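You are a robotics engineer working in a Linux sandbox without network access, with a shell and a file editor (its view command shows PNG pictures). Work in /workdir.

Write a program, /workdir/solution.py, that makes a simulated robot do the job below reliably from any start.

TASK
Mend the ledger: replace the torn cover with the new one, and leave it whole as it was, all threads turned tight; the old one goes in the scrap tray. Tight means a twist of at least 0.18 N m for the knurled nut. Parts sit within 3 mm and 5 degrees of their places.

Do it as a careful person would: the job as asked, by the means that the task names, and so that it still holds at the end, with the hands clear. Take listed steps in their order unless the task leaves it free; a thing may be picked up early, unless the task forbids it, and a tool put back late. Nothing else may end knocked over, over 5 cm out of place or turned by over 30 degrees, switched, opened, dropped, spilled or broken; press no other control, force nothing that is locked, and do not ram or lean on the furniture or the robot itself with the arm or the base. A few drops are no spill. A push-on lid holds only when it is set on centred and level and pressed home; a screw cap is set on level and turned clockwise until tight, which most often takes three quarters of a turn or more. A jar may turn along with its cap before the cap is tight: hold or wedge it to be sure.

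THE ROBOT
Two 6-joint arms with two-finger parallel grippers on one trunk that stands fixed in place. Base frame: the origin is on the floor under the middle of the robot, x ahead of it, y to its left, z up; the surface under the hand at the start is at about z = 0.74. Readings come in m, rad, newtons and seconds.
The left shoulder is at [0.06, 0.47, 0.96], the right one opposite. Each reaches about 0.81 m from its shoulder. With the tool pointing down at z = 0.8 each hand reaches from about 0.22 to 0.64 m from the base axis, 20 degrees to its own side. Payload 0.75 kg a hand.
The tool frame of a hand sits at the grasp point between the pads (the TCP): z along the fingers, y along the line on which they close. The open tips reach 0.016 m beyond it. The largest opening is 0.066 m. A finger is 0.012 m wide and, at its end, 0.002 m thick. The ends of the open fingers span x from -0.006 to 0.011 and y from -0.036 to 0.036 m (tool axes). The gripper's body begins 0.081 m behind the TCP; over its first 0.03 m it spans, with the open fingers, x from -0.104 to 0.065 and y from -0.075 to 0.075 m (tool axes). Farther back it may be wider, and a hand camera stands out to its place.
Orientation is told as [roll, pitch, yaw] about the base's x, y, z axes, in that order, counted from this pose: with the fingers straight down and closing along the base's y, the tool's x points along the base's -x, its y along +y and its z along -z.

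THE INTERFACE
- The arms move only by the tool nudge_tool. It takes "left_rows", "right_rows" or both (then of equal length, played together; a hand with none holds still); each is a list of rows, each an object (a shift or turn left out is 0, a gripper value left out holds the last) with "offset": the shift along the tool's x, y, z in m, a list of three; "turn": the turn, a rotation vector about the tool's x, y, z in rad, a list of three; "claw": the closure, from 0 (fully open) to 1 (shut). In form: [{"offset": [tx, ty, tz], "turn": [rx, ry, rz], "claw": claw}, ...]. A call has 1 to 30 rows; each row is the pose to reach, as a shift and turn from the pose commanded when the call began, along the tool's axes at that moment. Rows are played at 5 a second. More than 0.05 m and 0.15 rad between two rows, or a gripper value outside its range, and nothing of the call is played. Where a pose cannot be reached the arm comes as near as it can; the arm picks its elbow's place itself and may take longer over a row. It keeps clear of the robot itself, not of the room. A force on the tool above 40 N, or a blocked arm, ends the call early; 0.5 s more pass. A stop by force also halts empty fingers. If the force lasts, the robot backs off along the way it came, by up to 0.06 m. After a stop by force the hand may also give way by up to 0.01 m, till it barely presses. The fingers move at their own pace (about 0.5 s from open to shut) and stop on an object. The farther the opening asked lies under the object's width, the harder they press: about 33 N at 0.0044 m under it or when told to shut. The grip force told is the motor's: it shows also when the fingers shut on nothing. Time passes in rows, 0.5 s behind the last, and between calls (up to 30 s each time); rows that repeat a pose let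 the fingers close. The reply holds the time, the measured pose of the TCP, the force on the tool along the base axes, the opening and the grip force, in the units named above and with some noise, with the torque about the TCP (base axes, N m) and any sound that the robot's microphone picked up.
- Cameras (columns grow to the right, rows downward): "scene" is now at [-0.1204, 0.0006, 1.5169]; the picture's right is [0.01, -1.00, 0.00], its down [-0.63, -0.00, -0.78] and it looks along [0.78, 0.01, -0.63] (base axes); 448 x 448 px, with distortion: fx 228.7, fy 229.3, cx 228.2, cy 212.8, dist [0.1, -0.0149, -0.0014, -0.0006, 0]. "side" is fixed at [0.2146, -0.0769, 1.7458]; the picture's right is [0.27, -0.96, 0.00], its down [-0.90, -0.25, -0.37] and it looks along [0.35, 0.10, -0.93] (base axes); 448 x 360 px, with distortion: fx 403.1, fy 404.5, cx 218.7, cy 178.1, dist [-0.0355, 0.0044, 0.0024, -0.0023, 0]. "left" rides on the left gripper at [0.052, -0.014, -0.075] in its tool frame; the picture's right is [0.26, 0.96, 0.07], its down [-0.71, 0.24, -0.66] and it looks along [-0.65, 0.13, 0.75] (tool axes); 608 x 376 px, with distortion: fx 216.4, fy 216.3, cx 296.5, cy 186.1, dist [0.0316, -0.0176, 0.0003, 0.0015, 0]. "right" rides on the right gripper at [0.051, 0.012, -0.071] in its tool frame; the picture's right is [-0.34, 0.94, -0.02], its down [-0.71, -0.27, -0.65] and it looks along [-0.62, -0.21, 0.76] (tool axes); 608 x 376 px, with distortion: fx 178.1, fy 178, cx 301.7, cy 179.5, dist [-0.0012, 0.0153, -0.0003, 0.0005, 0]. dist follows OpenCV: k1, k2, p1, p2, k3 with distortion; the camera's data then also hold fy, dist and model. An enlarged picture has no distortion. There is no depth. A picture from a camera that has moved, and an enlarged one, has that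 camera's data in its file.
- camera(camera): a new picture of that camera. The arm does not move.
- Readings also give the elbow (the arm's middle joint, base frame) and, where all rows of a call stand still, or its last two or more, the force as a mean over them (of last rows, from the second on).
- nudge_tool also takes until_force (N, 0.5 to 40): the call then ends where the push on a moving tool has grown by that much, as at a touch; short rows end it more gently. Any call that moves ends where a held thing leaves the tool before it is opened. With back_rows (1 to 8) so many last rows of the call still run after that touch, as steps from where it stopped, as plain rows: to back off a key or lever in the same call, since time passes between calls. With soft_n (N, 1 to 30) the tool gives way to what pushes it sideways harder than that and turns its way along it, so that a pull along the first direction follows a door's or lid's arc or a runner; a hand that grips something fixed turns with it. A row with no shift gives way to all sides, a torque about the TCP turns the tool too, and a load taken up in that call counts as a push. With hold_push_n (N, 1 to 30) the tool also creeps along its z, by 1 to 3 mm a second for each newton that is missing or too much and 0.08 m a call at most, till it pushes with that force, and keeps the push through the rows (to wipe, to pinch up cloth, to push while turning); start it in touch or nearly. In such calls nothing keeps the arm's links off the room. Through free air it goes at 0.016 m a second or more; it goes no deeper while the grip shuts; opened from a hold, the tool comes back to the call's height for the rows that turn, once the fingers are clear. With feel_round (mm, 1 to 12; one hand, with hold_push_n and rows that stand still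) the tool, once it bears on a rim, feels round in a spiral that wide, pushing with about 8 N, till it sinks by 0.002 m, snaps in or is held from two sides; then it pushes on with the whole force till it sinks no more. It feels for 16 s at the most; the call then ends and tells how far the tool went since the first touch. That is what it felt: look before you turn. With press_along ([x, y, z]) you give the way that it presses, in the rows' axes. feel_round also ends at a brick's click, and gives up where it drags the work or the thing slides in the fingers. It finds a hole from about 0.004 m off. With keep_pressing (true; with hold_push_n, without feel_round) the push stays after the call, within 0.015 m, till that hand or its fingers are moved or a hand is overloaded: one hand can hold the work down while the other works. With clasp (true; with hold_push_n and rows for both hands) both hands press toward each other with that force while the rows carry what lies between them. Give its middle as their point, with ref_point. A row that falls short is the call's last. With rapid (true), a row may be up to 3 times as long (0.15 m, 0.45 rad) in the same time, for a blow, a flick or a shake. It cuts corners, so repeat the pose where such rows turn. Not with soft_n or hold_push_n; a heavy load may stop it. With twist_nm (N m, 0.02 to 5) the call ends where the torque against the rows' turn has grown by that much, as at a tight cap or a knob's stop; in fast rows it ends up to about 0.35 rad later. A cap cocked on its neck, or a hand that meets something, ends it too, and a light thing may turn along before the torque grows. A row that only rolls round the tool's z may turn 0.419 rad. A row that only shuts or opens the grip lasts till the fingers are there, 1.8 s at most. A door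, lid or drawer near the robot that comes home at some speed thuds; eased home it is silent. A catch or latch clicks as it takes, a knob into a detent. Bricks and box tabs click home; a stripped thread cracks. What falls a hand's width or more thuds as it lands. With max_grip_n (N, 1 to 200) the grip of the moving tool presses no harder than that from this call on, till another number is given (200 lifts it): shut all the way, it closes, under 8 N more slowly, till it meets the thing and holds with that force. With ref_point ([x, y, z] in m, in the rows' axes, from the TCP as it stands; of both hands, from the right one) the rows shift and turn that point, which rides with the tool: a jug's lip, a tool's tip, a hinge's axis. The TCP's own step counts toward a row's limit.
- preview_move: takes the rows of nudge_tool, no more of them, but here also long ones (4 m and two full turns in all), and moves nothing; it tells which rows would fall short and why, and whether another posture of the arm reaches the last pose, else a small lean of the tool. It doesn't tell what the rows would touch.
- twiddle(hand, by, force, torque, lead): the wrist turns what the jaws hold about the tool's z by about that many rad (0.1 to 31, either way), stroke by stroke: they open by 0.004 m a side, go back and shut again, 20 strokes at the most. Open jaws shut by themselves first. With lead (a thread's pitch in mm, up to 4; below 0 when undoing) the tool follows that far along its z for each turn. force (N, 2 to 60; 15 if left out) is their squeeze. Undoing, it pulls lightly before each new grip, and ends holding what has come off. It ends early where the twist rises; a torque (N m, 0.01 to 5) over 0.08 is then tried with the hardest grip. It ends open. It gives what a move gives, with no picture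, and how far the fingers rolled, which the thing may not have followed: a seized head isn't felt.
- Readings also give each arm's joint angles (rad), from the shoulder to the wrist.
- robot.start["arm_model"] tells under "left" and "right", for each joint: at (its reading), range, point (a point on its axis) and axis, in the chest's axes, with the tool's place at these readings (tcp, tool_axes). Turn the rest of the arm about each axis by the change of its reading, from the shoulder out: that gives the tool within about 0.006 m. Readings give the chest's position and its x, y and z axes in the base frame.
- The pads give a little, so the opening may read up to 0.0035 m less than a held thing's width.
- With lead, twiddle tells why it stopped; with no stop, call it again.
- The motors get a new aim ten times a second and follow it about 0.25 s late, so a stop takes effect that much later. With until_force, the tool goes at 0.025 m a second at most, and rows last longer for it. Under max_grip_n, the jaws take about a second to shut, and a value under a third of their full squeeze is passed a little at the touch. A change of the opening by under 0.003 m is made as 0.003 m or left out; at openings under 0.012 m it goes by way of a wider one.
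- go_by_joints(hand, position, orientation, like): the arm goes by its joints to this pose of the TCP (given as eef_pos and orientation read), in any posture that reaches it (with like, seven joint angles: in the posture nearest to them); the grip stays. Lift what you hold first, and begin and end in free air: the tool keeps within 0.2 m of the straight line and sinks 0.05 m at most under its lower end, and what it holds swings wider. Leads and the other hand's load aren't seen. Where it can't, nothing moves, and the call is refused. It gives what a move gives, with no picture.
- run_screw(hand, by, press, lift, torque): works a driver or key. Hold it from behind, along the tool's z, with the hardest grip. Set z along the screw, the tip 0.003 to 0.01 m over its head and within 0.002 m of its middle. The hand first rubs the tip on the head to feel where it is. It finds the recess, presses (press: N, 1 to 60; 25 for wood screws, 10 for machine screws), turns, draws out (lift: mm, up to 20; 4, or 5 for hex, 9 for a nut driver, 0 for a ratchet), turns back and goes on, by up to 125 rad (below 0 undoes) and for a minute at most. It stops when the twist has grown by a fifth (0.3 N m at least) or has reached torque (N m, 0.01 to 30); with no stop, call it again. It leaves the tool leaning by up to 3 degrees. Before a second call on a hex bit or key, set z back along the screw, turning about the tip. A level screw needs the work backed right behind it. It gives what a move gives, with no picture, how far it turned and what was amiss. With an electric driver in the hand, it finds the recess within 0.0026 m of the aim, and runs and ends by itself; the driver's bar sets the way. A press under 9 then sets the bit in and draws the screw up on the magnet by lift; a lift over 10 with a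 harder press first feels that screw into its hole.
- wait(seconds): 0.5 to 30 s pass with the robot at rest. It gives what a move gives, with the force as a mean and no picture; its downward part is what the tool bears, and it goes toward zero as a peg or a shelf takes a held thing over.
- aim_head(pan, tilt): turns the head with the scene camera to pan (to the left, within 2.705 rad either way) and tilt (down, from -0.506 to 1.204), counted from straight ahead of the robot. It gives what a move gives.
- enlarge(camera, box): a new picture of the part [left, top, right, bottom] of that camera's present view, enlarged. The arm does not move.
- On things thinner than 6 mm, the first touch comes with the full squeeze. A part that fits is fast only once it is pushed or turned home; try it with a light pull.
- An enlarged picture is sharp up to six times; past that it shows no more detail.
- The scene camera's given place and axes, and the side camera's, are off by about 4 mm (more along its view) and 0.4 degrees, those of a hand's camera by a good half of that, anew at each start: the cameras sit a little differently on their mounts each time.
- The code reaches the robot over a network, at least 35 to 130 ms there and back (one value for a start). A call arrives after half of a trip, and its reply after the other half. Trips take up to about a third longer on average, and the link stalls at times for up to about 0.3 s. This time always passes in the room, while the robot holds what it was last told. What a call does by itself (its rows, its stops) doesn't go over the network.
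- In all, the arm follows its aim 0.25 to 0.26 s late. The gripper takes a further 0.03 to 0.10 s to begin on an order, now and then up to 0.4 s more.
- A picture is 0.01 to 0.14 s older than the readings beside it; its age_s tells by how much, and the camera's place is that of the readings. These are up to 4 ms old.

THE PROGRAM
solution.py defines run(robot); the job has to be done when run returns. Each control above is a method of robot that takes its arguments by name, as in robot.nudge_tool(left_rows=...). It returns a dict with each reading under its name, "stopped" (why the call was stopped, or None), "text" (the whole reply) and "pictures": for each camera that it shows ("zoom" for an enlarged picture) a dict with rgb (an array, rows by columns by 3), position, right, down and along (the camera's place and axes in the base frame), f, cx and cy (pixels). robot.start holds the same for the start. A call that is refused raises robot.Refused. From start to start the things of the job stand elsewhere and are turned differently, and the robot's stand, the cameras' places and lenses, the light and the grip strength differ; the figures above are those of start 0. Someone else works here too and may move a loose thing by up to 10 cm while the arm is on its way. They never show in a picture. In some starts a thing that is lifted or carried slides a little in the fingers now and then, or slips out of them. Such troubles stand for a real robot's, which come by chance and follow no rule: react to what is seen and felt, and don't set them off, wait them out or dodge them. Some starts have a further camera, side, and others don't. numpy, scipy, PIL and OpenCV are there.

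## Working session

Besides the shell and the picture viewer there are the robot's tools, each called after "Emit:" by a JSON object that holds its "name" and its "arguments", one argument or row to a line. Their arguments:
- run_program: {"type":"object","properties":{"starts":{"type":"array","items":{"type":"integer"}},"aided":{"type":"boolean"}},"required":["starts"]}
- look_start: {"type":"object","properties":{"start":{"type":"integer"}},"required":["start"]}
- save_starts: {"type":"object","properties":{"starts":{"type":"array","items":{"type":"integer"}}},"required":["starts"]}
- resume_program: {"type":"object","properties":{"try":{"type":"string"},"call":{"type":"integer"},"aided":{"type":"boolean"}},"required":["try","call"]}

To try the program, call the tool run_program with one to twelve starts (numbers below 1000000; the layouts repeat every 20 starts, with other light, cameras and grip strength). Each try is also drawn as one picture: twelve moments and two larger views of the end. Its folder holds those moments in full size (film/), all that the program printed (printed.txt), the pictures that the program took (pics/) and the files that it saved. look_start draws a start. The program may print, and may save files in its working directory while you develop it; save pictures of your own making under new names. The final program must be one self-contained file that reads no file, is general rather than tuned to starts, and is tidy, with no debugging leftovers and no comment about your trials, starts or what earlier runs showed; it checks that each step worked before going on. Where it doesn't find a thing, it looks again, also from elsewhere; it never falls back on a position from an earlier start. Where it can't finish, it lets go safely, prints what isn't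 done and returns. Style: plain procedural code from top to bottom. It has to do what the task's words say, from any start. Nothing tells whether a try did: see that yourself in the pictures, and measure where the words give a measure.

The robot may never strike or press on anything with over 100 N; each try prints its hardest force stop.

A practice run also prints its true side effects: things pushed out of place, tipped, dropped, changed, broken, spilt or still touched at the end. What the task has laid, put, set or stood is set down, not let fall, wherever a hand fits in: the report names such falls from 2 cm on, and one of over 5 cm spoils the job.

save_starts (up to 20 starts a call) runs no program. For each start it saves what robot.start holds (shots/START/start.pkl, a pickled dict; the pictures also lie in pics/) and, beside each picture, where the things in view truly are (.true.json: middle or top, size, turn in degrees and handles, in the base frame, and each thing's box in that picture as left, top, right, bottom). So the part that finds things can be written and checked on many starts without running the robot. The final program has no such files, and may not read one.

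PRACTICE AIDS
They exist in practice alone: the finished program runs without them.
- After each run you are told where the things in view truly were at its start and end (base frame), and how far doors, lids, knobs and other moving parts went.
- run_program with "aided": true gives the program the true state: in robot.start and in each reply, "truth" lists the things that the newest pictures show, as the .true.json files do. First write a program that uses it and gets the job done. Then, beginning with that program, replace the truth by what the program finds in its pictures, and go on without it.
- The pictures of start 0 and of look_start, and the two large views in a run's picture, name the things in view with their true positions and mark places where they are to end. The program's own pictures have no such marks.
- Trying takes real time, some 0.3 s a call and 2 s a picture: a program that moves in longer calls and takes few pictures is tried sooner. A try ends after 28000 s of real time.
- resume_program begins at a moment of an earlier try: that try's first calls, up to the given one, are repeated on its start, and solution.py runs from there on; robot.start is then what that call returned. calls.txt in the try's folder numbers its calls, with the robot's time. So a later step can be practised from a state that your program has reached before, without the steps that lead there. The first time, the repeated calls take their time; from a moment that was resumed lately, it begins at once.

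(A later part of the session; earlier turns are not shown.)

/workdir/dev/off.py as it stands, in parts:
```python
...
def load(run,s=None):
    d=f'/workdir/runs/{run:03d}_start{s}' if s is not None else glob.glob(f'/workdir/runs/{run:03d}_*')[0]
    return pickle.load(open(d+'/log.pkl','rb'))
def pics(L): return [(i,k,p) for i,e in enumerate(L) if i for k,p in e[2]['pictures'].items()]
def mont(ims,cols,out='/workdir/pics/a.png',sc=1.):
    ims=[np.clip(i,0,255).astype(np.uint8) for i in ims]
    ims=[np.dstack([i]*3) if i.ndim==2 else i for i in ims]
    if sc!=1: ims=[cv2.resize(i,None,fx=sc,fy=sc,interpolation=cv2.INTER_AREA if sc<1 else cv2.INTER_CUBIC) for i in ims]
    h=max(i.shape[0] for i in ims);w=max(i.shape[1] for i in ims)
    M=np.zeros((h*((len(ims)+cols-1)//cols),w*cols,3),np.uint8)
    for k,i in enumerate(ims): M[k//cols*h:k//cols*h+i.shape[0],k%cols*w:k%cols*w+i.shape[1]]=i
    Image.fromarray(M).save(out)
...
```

View /workdir/pics/a.png

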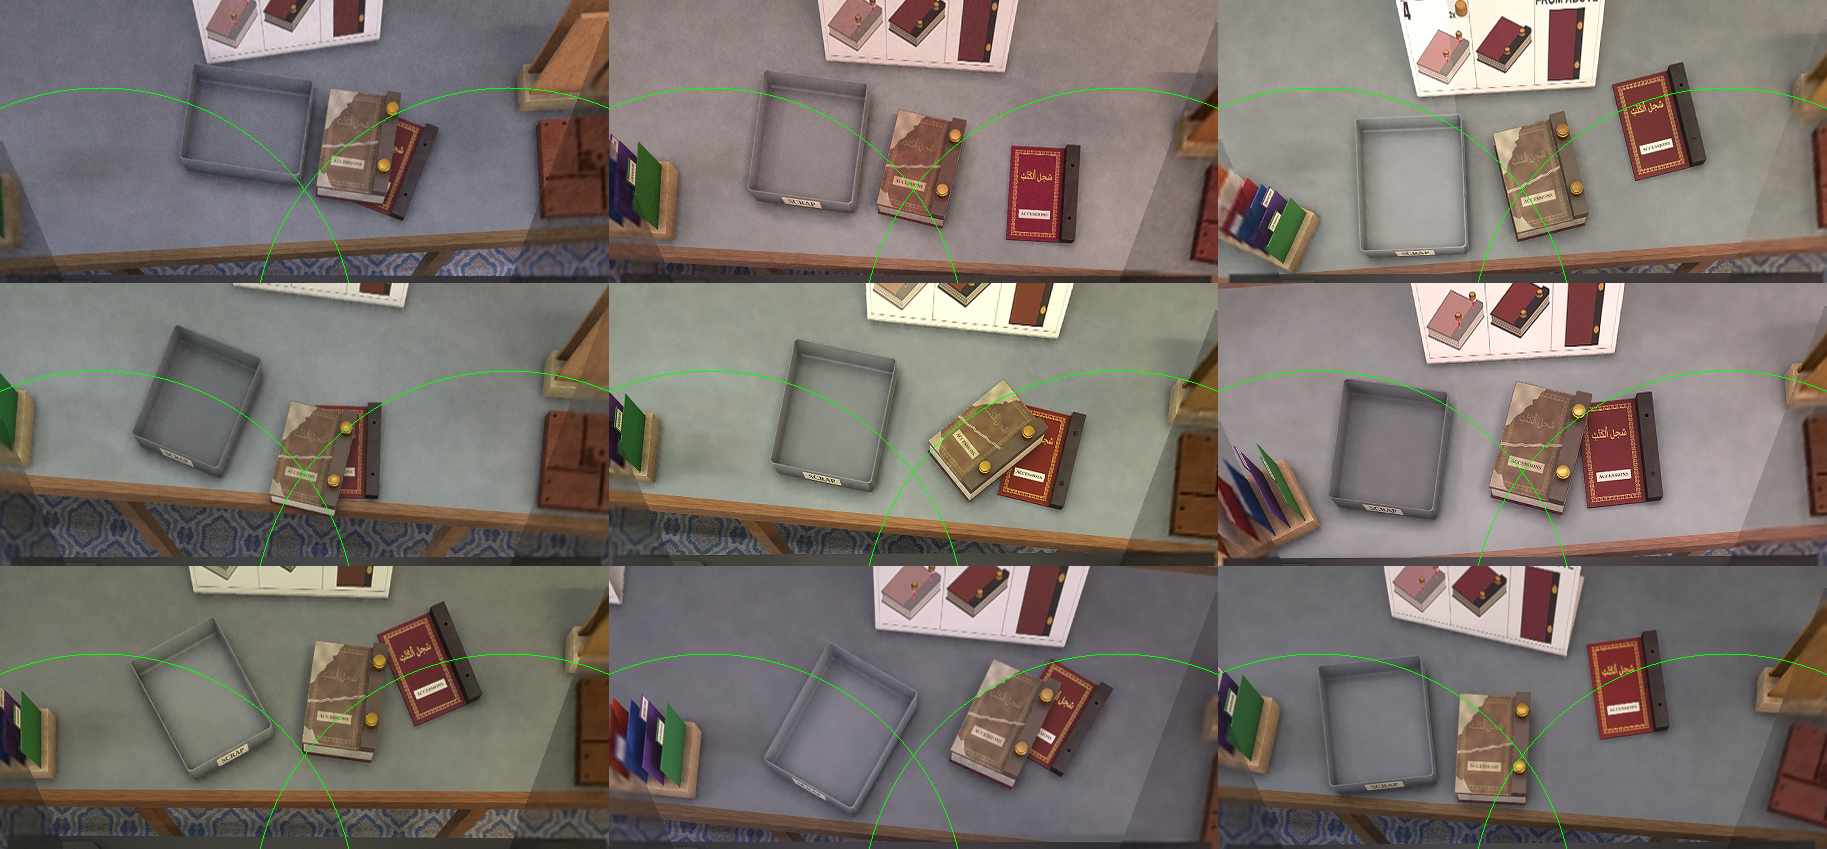

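View /workdir/pics/b.png

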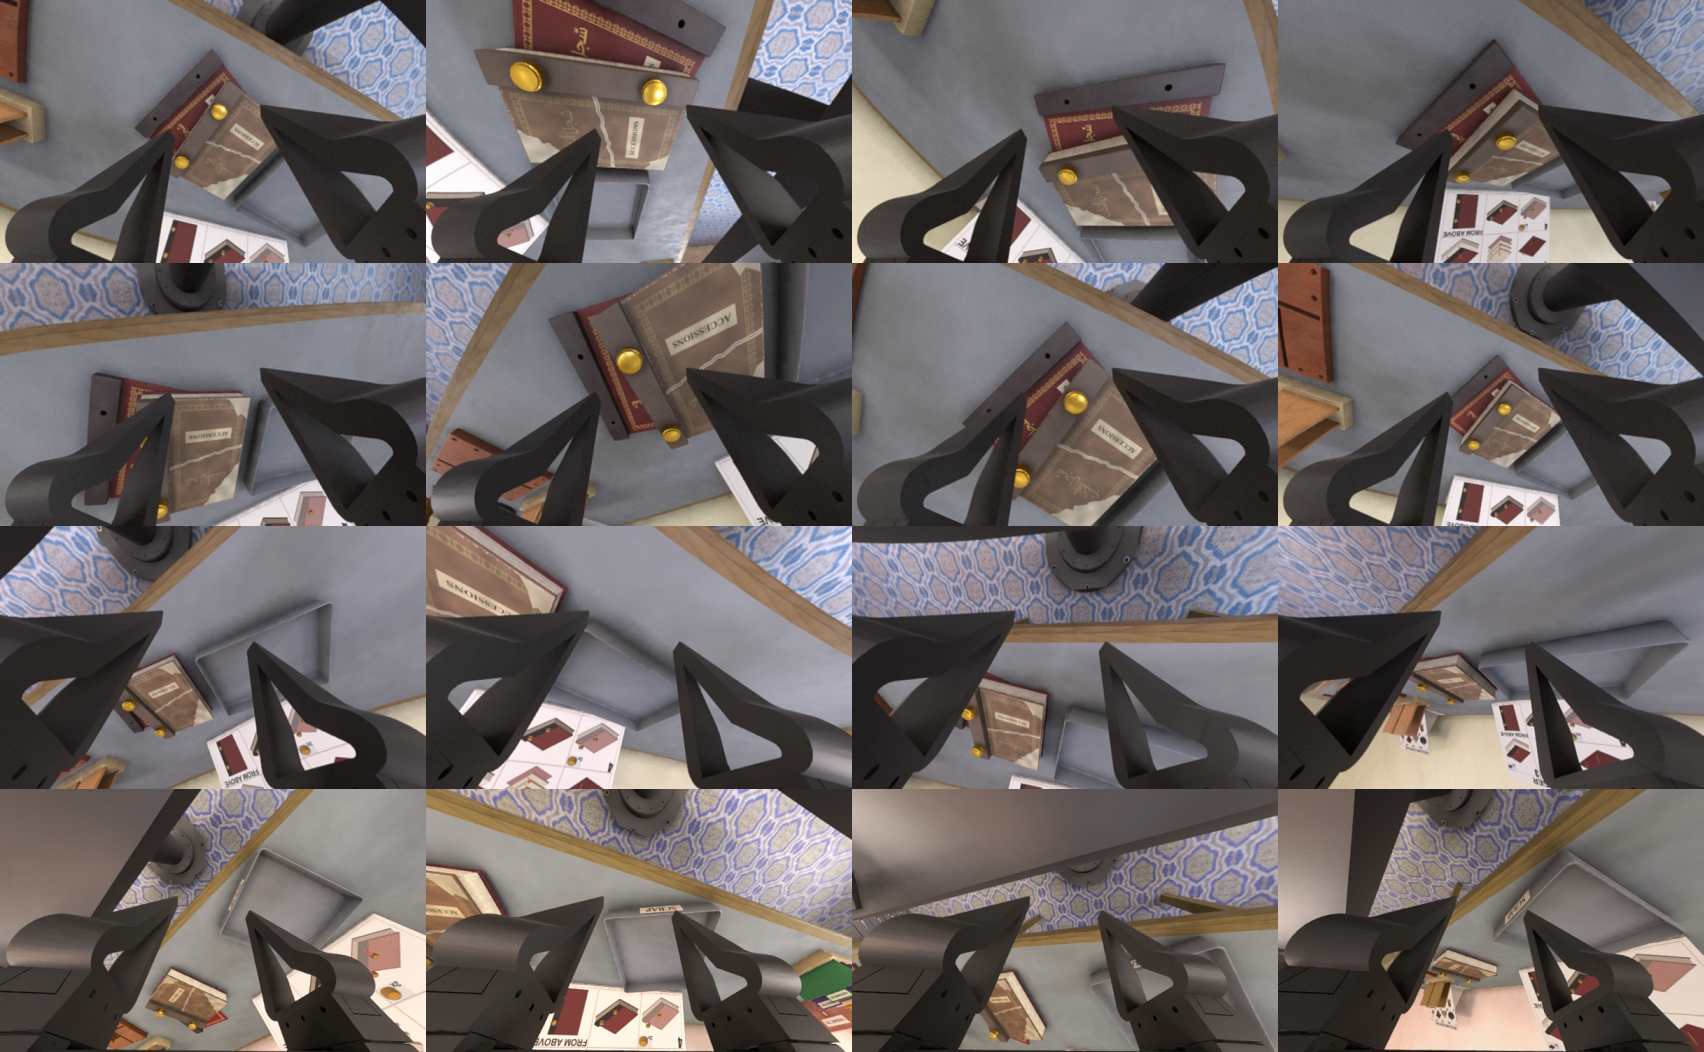

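```bash
cd /workdir && ls -la . dev runs | head -100 && cat dev/base.py
```

```text
.:
total 48
drwxr-xr-x  7 agent agent 4096 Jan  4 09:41 .
drwxr-xr-x 22 root  root  4096 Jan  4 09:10 ..
drwxr-xr-x  2 agent agent 4096 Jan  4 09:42 dev
-rw-r--r--  1 agent agent  794 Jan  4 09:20 lay.py
-rw-r--r--  1 agent agent  425 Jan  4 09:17 mont.py
drwxr-xr-x  2 agent agent 4096 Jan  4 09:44 pics
drwxr-xr-x 29 agent agent 4096 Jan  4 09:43 runs
drwxr-xr-x 38 agent agent 4096 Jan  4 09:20 shots
-rw-r--r--  1 agent agent 5958 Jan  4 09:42 solution.py
drwxr-xr-x  3 agent agent 4096 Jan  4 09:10 start0

dev:
total 948
drwxr-xr-x 2 agent agent   4096 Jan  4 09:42 .
drwxr-xr-x 7 agent agent   4096 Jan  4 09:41 ..
-rw-r--r-- 1 agent agent 501286 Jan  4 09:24 Tnew.pkl
-rw-r--r-- 1 agent agent   4865 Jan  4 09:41 base.py
-rw-r--r-- 1 agent agent    556 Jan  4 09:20 e1.py
-rw-r--r-- 1 agent agent   1101 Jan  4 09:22 e2.py
-rw-r--r-- 1 agent agent    707 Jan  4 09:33 e3.py
-rw-r--r-- 1 agent agent   1287 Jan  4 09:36 e4.py
-rw-r--r-- 1 agent agent   1093 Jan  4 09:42 e5.py
-rw-r--r-- 1 agent agent    668 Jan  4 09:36 mk.py
-rw-r--r-- 1 agent agent   2954 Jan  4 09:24 off.py
-rw-r--r-- 1 agent agent    791 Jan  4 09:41 t.py
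-rw-r--r-- 1 agent agent 414670 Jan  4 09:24 true5.pkl

runs:
total 116
drwxr-xr-x 29 agent agent 4096 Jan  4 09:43 .
drwxr-xr-x  7 agent agent 4096 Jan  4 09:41 ..
drwxr-xr-x  4 agent agent 4096 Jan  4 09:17 002_start0
drwxr-xr-x  4 agent agent 4096 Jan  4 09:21 004_start0
drwxr-xr-x  4 agent agent 4096 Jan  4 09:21 004_start1
drwxr-xr-x  4 agent agent 4096 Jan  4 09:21 004_start2
drwxr-xr-x  4 agent agent 4096 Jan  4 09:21 004_start3
drwxr-xr-x  4 agent agent 4096 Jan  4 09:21 004_start4
drwxr-xr-x  4 agent agent 4096 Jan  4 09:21 004_start5
drwxr-xr-x  4 agent agent 4096 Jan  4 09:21 004_start6
drwxr-xr-x  4 agent agent 4096 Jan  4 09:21 004_start7
drwxr-xr-x  4 agent agent 4096 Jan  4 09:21 004_start8
drwxr-xr-x  4 agent agent 4096 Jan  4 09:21 004_start9
drwxr-xr-x  4 agent agent 4096 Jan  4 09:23 005_start7
drwxr-xr-x  4 agent agent 4096 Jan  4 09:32 006_start7
drwxr-xr-x  4 agent agent 4096 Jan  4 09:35 007_start7
drwxr-xr-x  4 agent agent 4096 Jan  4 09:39 008_start7
drwxr-xr-x  4 agent agent 4096 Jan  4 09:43 009_start10
drwxr-xr-x  4 agent agent 4096 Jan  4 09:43 009_start11
drwxr-xr-x  4 agent agent 4096 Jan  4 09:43 009_start12
drwxr-xr-x  4 agent agent 4096 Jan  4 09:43 009_start13
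drwxr-xr-x  4 agent agent 4096 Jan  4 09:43 009_start14
drwxr-xr-x  4 agent agent 4096 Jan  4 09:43 009_start15
drwxr-xr-x  4 agent agent 4096 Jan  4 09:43 009_start16
drwxr-xr-x  4 agent agent 4096 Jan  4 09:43 009_start17
drwxr-xr-x  4 agent agent 4096 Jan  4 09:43 009_start18
drwxr-xr-x  4 agent agent 4096 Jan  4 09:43 009_start19
drwxr-xr-x  4 agent agent 4096 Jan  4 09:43 009_start22
drwxr-xr-x  4 agent agent 4096 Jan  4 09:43 009_start25
import numpy as np, cv2, pickle
from scipy.spatial.transform import Rotation as Rot
np.set_printoptions(precision=4,suppress=True,linewidth=200)
FLIP=np.diag([-1.,1.,-1.])
S={}
LOG=[]
def rpy(o): return Rot.from_euler('xyz',o).as_matrix()@FLIP
def to_rpy(R): return Rot.from_matrix(R@FLIP).as_euler('xyz')
def rv(v): return Rot.from_rotvec(v).as_matrix()
def tov(R): return Rot.from_matrix(R).as_rotvec()
def init(robot):
    S['robot']=robot; S['r']=robot.start
    for h in('left','right'): S[h]=pose(h)
    LOG.clear(); LOG.append(('start',{},robot.start,None))
def call(name,**kw):
    r=getattr(S['robot'],name)(**kw)
    if 'left_eef_pos' in r: S['r']=r
    LOG.append((name,kw,r,{h:S[h] for h in('left','right')}))
    if r.get('stopped'): print('STOPPED',len(LOG)-1,name,r['stopped'])
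    return r
def save(): pickle.dump(LOG,open('log.pkl','wb'))
def pose(h): return np.array(S['r'][h+'_eef_pos']),rpy(S['r'][h+'_orientation'])
def move(h,p=None,R=None,step=0.03,claw=None,hold=0,astep=0.13,**kw):
    p0,R0=S[h]
    p=p0 if p is None else np.array(p,float); R=R0 if R is None else R
    d=R0.T@(p-p0); w=tov(R0.T@R)
    n=int(min(30-hold,max(1,np.ceil(np.linalg.norm(d)/step),np.ceil(np.linalg.norm(w)/astep))))
    rows=[{'offset':(d*i/n).tolist(),'turn':(w*i/n).tolist()} for i in list(range(1,n+1))+[n]*hold]
    if claw is not None:
        for r in rows: r['claw']=claw
    S[h]=(p,R)
    return call('nudge_tool',**{h+'_rows':rows},**kw)
def shift(h,d,**kw): return move(h,S[h][0]+np.array(d),**kw)
def goto(h,p,o):
    S[h]=(np.array(p,float),rpy(o))
    return call('go_by_joints',hand=h,position=[float(x) for x in p],orientation=[float(x) for x in o])
def project(c,P):
    P=np.atleast_2d(P)-c['position']
    x=P@c['right']/(P@c['along']); y=P@c['down']/(P@c['along'])
    if 'dist' in c:
        k1,k2,p1,p2,k3=c['dist']; r=x*x+y*y; g=1+k1*r+k2*r*r+k3*r**3
        x,y=x*g+2*p1*x*y+p2*(r+2*x*x),y*g+p1*(r+2*y*y)+2*p2*x*y
    return np.stack([c['f']*x+c['cx'],c.get('fy',c['f'])*y+c['cy']],1)
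def cam(name): return call('camera',camera=name)['pictures'][name]
def zoom(name,c,P):
    uv=project(c,P); H,W=c['rgb'].shape[:2]
    box=[max(0,uv[:,0].min()),max(0,uv[:,1].min()),min(W,uv[:,0].max()),min(H,uv[:,1].max())]
    return call('enlarge',camera=name,box=[int(round(b)) for b in box])['pictures']['zoom']
def around(p,r): return np.array(p)+np.array([[r,r,0],[r,-r,0],[-r,r,0],[-r,-r,0]])
def truth(name,r=None): return [t for t in (r or LOG[-1][2])['truth'] if t['name']==name]
def show(h,tag=''):
    p,R=pose(h); r=S['r']
    print(len(LOG)-1,tag,'t',r['t'],'p',p,'err',((p-S[h][0])*1000).round(1),'rot',np.degrees(tov(R@S[h][1].T)).round(2),'F',r[h+'_ft_force'],'M',r[h+'_moment'],'w',r[h+'_gripper_width'],r[h+'_grasp_force'])
def fk(m,q):
    R=np.eye(3); t=np.zeros(3); ax=[];pt=[]
    for a,p,d in zip(m['axis'],m['point'],np.array(q)-m['at']):
        a=np.array(a);p=np.array(p); ax.append(R@a); pt.append(R@p+t+[0,0,0.96])
        G=rv(a*d); t=t+R@(p-G@p); R=R@G
    return R@m['tcp']+t+[0,0,0.96], R@np.array(m['tool_axes']).T, np.array(ax),np.array(pt)
def jac(m,q):
    p,R,ax,pt=fk(m,q)
    return np.vstack([np.cross(ax,p-pt).T,ax.T])
DQ={'right':np.zeros(7),'left':np.zeros(7)}
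def real(h):
    m=S['model'][h]; q=np.array(S['r'][h+'_joint angles']); p,R=pose(h)
    p0,R0,_,_=fk(m,q); p1,R1,_,_=fk(m,q+DQ[h])
    return p+p1-p0,R1@R0.T@R
def servo(h,p,R,n=6,tol=0.0008,**kw):
    for i in range(n):
        a,A=real(h); e=np.array(p)-a; w=tov(R@A.T)
        if np.linalg.norm(e)<tol and np.linalg.norm(w)<0.012: break
        g=1 if i<2 else 0.7
        move(h,S[h][0]+g*e,rv(g*w)@S[h][1],**kw)
    a,A=real(h); print(len(LOG)-1,'servo',i,((np.array(p)-a)*1000).round(1),np.degrees(tov(R@A.T)).round(1))
def tshow(names,c='side'):
    cam(c)
    for n in names:
        for t in truth(n): print('   ',n,t.get('centre'),t['yaw'],t.get('tilt'),t.get('foot_top_z'))
def extra(r): print('   ',{k:v for k,v in r.items() if not k.startswith(('left_','right_','chest','head')) and k not in('text','pictures','truth')})
def roll(h,by,claw=None,end=None,step=0.4,dz=0,**kw):
    n=int(np.ceil(abs(by)/step)); rows=[]
    if claw is not None: rows+=[{'claw':claw}]
    rows+=[{'turn':[0,0,by*i/n]} for i in range(1,n+1)]
    if end is not None: rows+=[dict(rows[-1]),dict(rows[-1],claw=end)]
    S[h]=(S[h][0],S[h][1]@rv([0,0,by]))
    return call('nudge_tool',**{h+'_rows':rows},**kw)
def q6(h): return S['r'][h+'_joint angles'][6]
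def rshow(h,tag=''):
    r=S['r']; print(len(LOG)-1,tag,'t',r['t'],(real(h)[0]*1000).round(1),np.degrees(real(h)[1][:2,2]).round(1),'q6',q6(h),'F',r[h+'_ft_force'],'M',r[h+'_moment'],'w',r[h+'_gripper_width'],r[h+'_grasp_force'])
def ik(m,p,R,q):
    q=np.array(q,float)
    for i in range(6):
        a,A,_,_=fk(m,q); q+=np.linalg.lstsq(jac(m,q),np.r_[p-a,tov(R@A.T)],rcond=1e-6)[0]
    return q
```

```bash
cd /workdir && cat dev/off.py dev/mk.py dev/e5.py lay.py mont.py
```

```text
import sys,glob,os; sys.path.insert(0,'/workdir/dev')
from base import *
from PIL import Image
def load(run,s=None):
    d=f'/workdir/runs/{run:03d}_start{s}' if s is not None else glob.glob(f'/workdir/runs/{run:03d}_*')[0]
    return pickle.load(open(d+'/log.pkl','rb'))
def pics(L): return [(i,k,p) for i,e in enumerate(L) if i for k,p in e[2]['pictures'].items()]
def mont(ims,cols,out='/workdir/pics/a.png',sc=1.):
    ims=[np.clip(i,0,255).astype(np.uint8) for i in ims]
    ims=[np.dstack([i]*3) if i.ndim==2 else i for i in ims]
    if sc!=1: ims=[cv2.resize(i,None,fx=sc,fy=sc,interpolation=cv2.INTER_AREA if sc<1 else cv2.INTER_CUBIC) for i in ims]
    h=max(i.shape[0] for i in ims);w=max(i.shape[1] for i in ims)
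    M=np.zeros((h*((len(ims)+cols-1)//cols),w*cols,3),np.uint8)
    for k,i in enumerate(ims): M[k//cols*h:k//cols*h+i.shape[0],k%cols*w:k%cols*w+i.shape[1]]=i
    Image.fromarray(M).save(out)
def ortho(c,z,x0=0.2,x1=0.85,y0=-0.7,y1=0.7,res=0.002):
    X,Y=np.meshgrid(np.arange(x1,x0,-res),np.arange(y1,y0,-res),indexing='ij')
    uv=project(c,np.stack([X.ravel(),Y.ravel(),np.full(X.size,z)],1)).astype(np.float32).reshape(*X.shape,2)
    return cv2.remap(c['rgb'],uv[...,0],uv[...,1],cv2.INTER_CUBIC)
from scipy.optimize import least_squares
def rect(c,o,R,s,z,res=0.0003,x0=-0.12,x1=0.12,y0=-0.024,y1=0.15):
    X,Y=np.meshgrid(np.arange(x1,x0,-res),np.arange(y1,y0,-res),indexing='ij')
    Q=np.stack([X.ravel(),Y.ravel(),np.full(X.size,z)],1)*s@R.T+o
    uv=project(c,Q).astype(np.float32)
    d=Q-c['position']; uv[d@c['along']<0.45*np.linalg.norm(d,axis=1)]=-9
    uv=uv.reshape(*X.shape,2)
    return cv2.remap(c['rgb'],uv[...,0],uv[...,1],cv2.INTER_LINEAR)
def patchfit(c,T,o,R,s,res=0.0005,z=0.004,wins=(40,10,4,3)):
    g=lambda a: cv2.GaussianBlur(a[...,1].astype(np.float32),(0,0),1.0)
    Tg=g(T); m=np.zeros(Tg.shape,np.uint8); m[20:-20,18:262]=1
    pts=cv2.goodFeaturesToTrack(Tg,300,0.01,8,mask=m,blockSize=9)[:,0].astype(int)
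    f=lambda u,v: np.stack([0.12-v*res,0.15-u*res,z+0*u],-1)*s
    for w in wins:
        I=np.pad(g(rect(c,o,R,s,z,res)),60); A=[];B=[]
        h=14
        for u,v in pts:
            r=cv2.matchTemplate(I[v+60-h-w:v+61+h+w,u+60-h-w:u+61+h+w],Tg[v-h:v+h+1,u-h:u+h+1],cv2.TM_CCOEFF_NORMED)
            _,mx,_,(a,b)=cv2.minMaxLoc(r)
            if mx<(0.6 if w>5 else 0.8) or min(a,b)==0 or max(a,b)==2*w: continue
            da=(r[b,a-1]-r[b,a+1])/2/(r[b,a-1]+r[b,a+1]-2*mx-1e-9); db=(r[b-1,a]-r[b+1,a])/2/(r[b-1,a]+r[b+1,a]-2*mx-1e-9)
            A.append((u,v));B.append((u+a+da-w,v+b+db-w))
        A=np.array(A,float);B=np.array(B)
        H,inl=cv2.findHomography(A,B,cv2.RANSAC,2.5 if w>5 else 1.0); inl=inl[:,0]>0
        X=f(*A[inl].T); uv=project(c,f(*B[inl].T)@R.T+o)
        sol=least_squares(lambda x:(project(c,X@(rv(x[3:])@R).T+o+x[:3])-uv).ravel(),np.zeros(6),loss='soft_l1',f_scale=0.3)
        o=o+sol.x[:3];R=rv(sol.x[3:])@R
    return o,R,inl.sum(),sol.fun.std()
# usage: mk.py exp.py [run start logindex]  -> solution.py with embedded resume state
import sys; sys.path.insert(0,'/workdir/dev')
from off import *
src=open('/workdir/dev/base.py').read()
if len(sys.argv)>2:
    L=load(int(sys.argv[2]),int(sys.argv[3])); e=L[int(sys.argv[4])]
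    m=pickle.load(open(f'/workdir/shots/{sys.argv[3]}/start.pkl','rb'))['arm_model']
    src+=f"\ndef resume(robot):\n    init(robot); S['model']={m!r}\n"
    for h in('left','right'): src+=f"    S['{h}']=(np.array({e[3][h][0].tolist()}),np.array({e[3][h][1].tolist()}))\n"
    print(e[0],e[2].get('t'))
open('/workdir/solution.py','w').write(src+open('/workdir/dev/'+sys.argv[1]).read())
def run(robot):
    init(robot)
    goto('left',[0.28,0.52,1.04],[0,0,0])
    goto('right',[0.28,-0.52,1.04],[0,0,0])
    r=call('aim_head',pan=0,tilt=0.9)
    c=cam('scene')
    T=LOG[-1][2]
    zoom('scene',c,around([0.52,-0.18,0.75],0.3))
    zoom('scene',c,around([0.5,0.28,0.75],0.28))
    for n in('torn cover','new cover'):
        zoom('scene',c,around(truth(n,T)[0]['centre'],0.15))
    zoom('scene',c,around([t for t in truth('scrap tray',T) if 'top' in t][0]['top'],0.19))
    C=np.array(truth('torn cover',T)[0]['centre'])
    for h,sg in(('right',-1),('left',1)):
        sh=np.array([0.06,0.47*sg,C[2]]); d=C-sh; a=np.arctan2(d[1],d[0]); A=rv([0,0,a]); b=min(np.linalg.norm(d)-0.08,0.47)
        for dr,dt,z,yaw,pit,rol in [(0,0,.17,0,.2,0),(0.03,0,.09,1.1,0,0),(0,-.1,.10,.5,0,-.35),(-.06,0,.08,0,-.3,0),(0,.1,.10,-.5,0,.35),(0.03,0,.09,-1.1,0,0),(0,0,.09,0,.4,0),(-.1,0,.19,0,0.1,0),(0,-.1,.12,.4,0.2,.3),(0,.1,.12,-.4,0.2,-.3)]:
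            goto(h,sh+A@[b+dr,dt,z],to_rpy(A@rv([rol,pit,0])@rv([0,0,yaw])@FLIP)); c=cam(h)
        goto(h,[0.28,0.52*sg,1.04],[0,0,0])
    save()
import pickle,json,glob,os,sys
import numpy as np
def things(s):
    seen={}
    for c in ['scene','side','left','right']:
        try: t=json.load(open(f'shots/{s}/pics/000_{c}.true.json'))
        except: continue
        for th in t['things']:
            k=(th['name'],tuple(th.get('centre',th.get('top'))))
            seen[k]=th
    return list(seen.values())
if __name__=='__main__':
  for s in sorted(map(int,os.listdir('shots')),key=lambda s:(s%20,s)):
    if s%20 not in (0,1,2,3,4,5,16,19): continue
    d=pickle.load(open(f'shots/{s}/start.pkl','rb'))
    o=f'{s} {"side" in d["pictures"]} '
    for th in things(s):
        if th['name'] in('new cover','torn cover') or 'top' in th: o+=f" {th['name'][:4]} {th.get('centre',th.get('top'))} {th['size'][1]} {th['yaw']}"
    print(o)
import sys
from PIL import Image
out=sys.argv[1]; cols=int(sys.argv[2]); sc=float(sys.argv[3]); fs=sys.argv[4:]
ims=[Image.open(f).convert('RGB') for f in fs]
ims=[i.resize((int(i.width*sc),int(i.height*sc)),Image.LANCZOS) for i in ims]
w=max(i.width for i in ims);h=max(i.height for i in ims)
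M=Image.new('RGB',(w*cols,h*((len(ims)+cols-1)//cols)))
for k,i in enumerate(ims): M.paste(i,((k%cols)*w,(k//cols)*h))
M.save(out)
```

```bash
cd /workdir && cat > dev/t.py <<'E'
from off import *
L=load(9,12); P=pics(L)
mont([p['rgb'] for _,_,p in P[:6]],3)
mont([p['rgb'] for _,_,p in P[6:12]],2,out='/workdir/pics/b.png')
for t in L[P[0][0]][2]['truth']: print(t)
E
cd dev && python t.py
```

```text
{'name': 'back board', 'centre': [0.453, -0.012, 0.767], 'size': [0.155, 0.217, 0.054], 'yaw': -103.0, 'tilt': 0, 'foot_top_z': [0.74, 0.794]}
{'name': 'page section', 'centre': [0.452, -0.013, 0.748], 'size': [0.15, 0.21, 0.009], 'yaw': -103.0, 'tilt': 0, 'foot_top_z': [0.744, 0.752]}
{'name': 'page section', 'centre': [0.452, -0.013, 0.757], 'size': [0.15, 0.21, 0.009], 'yaw': -103.0, 'tilt': 0, 'foot_top_z': [0.752, 0.761]}
{'name': 'page section', 'centre': [0.452, -0.013, 0.765], 'size': [0.15, 0.21, 0.009], 'yaw': -103.0, 'tilt': 0, 'foot_top_z': [0.761, 0.77]}
{'name': 'new cover', 'centre': [0.408, -0.293, 0.748], 'size': [0.155, 0.217, 0.015], 'yaw': -93.0, 'tilt': 0, 'foot_top_z': [0.74, 0.755]}
{'name': 'knurled nut', 'centre': [0.38, -0.057, 0.792], 'size': [0.026, 0.026, 0.014], 'yaw': -103.0, 'tilt': 0, 'foot_top_z': [0.785, 0.8]}
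{'name': 'knurled nut', 'centre': [0.497, -0.085, 0.793], 'size': [0.026, 0.026, 0.014], 'yaw': -158.0, 'tilt': 0, 'foot_top_z': [0.786, 0.8]}
{'name': 'torn cover', 'centre': [0.453, -0.012, 0.777], 'size': [0.155, 0.217, 0.015], 'yaw': -103.0, 'tilt': 0, 'foot_top_z': [0.77, 0.785]}
{'name': 'scrap tray', 'top': [0.511, 0.241, 0.744], 'size': [0.23, 0.267], 'yaw': -98.0}
{'name': 'guide card', 'centre': [0.382, 0.578, 0.797], 'size': [0.002, 0.145, 0.102], 'yaw': -93.0, 'tilt': 0, 'foot_top_z': [0.746, 0.848]}
{'name': 'guide card', 'centre': [0.384, 0.617, 0.797], 'size': [0.002, 0.145, 0.102], 'yaw': -93.0, 'tilt': 0, 'foot_top_z': [0.746, 0.848]}
{'name': 'guide card', 'centre': [0.386, 0.656, 0.797], 'size': [0.002, 0.145, 0.102], 'yaw': -93.0, 'tilt': 0, 'foot_top_z': [0.746, 0.848]}
{'name': 'guide card', 'centre': [0.388, 0.695, 0.797], 'size': [0.002, 0.145, 0.102], 'yaw': -93.0, 'tilt': 0, 'foot_top_z': [0.746, 0.848]}
{'name': 'guide card', 'centre': [0.39, 0.734, 0.797], 'size': [0.002, 0.145, 0.102], 'yaw': -93.0, 'tilt': 0, 'foot_top_z': [0.746, 0.848]}
{'name': 'partition', 'centre': [0.513, -0.668, 0.823], 'size': [0.115, 0.008, 0.155], 'yaw': -93.0, 'tilt': 0, 'foot_top_z': [0.746, 0.9]}
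{'name': 'guide stand', 'centre': [0.388, 0.695, 0.754], 'size': [0.271, 0.162, 0.028], 'yaw': -93.0, 'tilt': 0, 'foot_top_z': [0.74, 0.768]}
```

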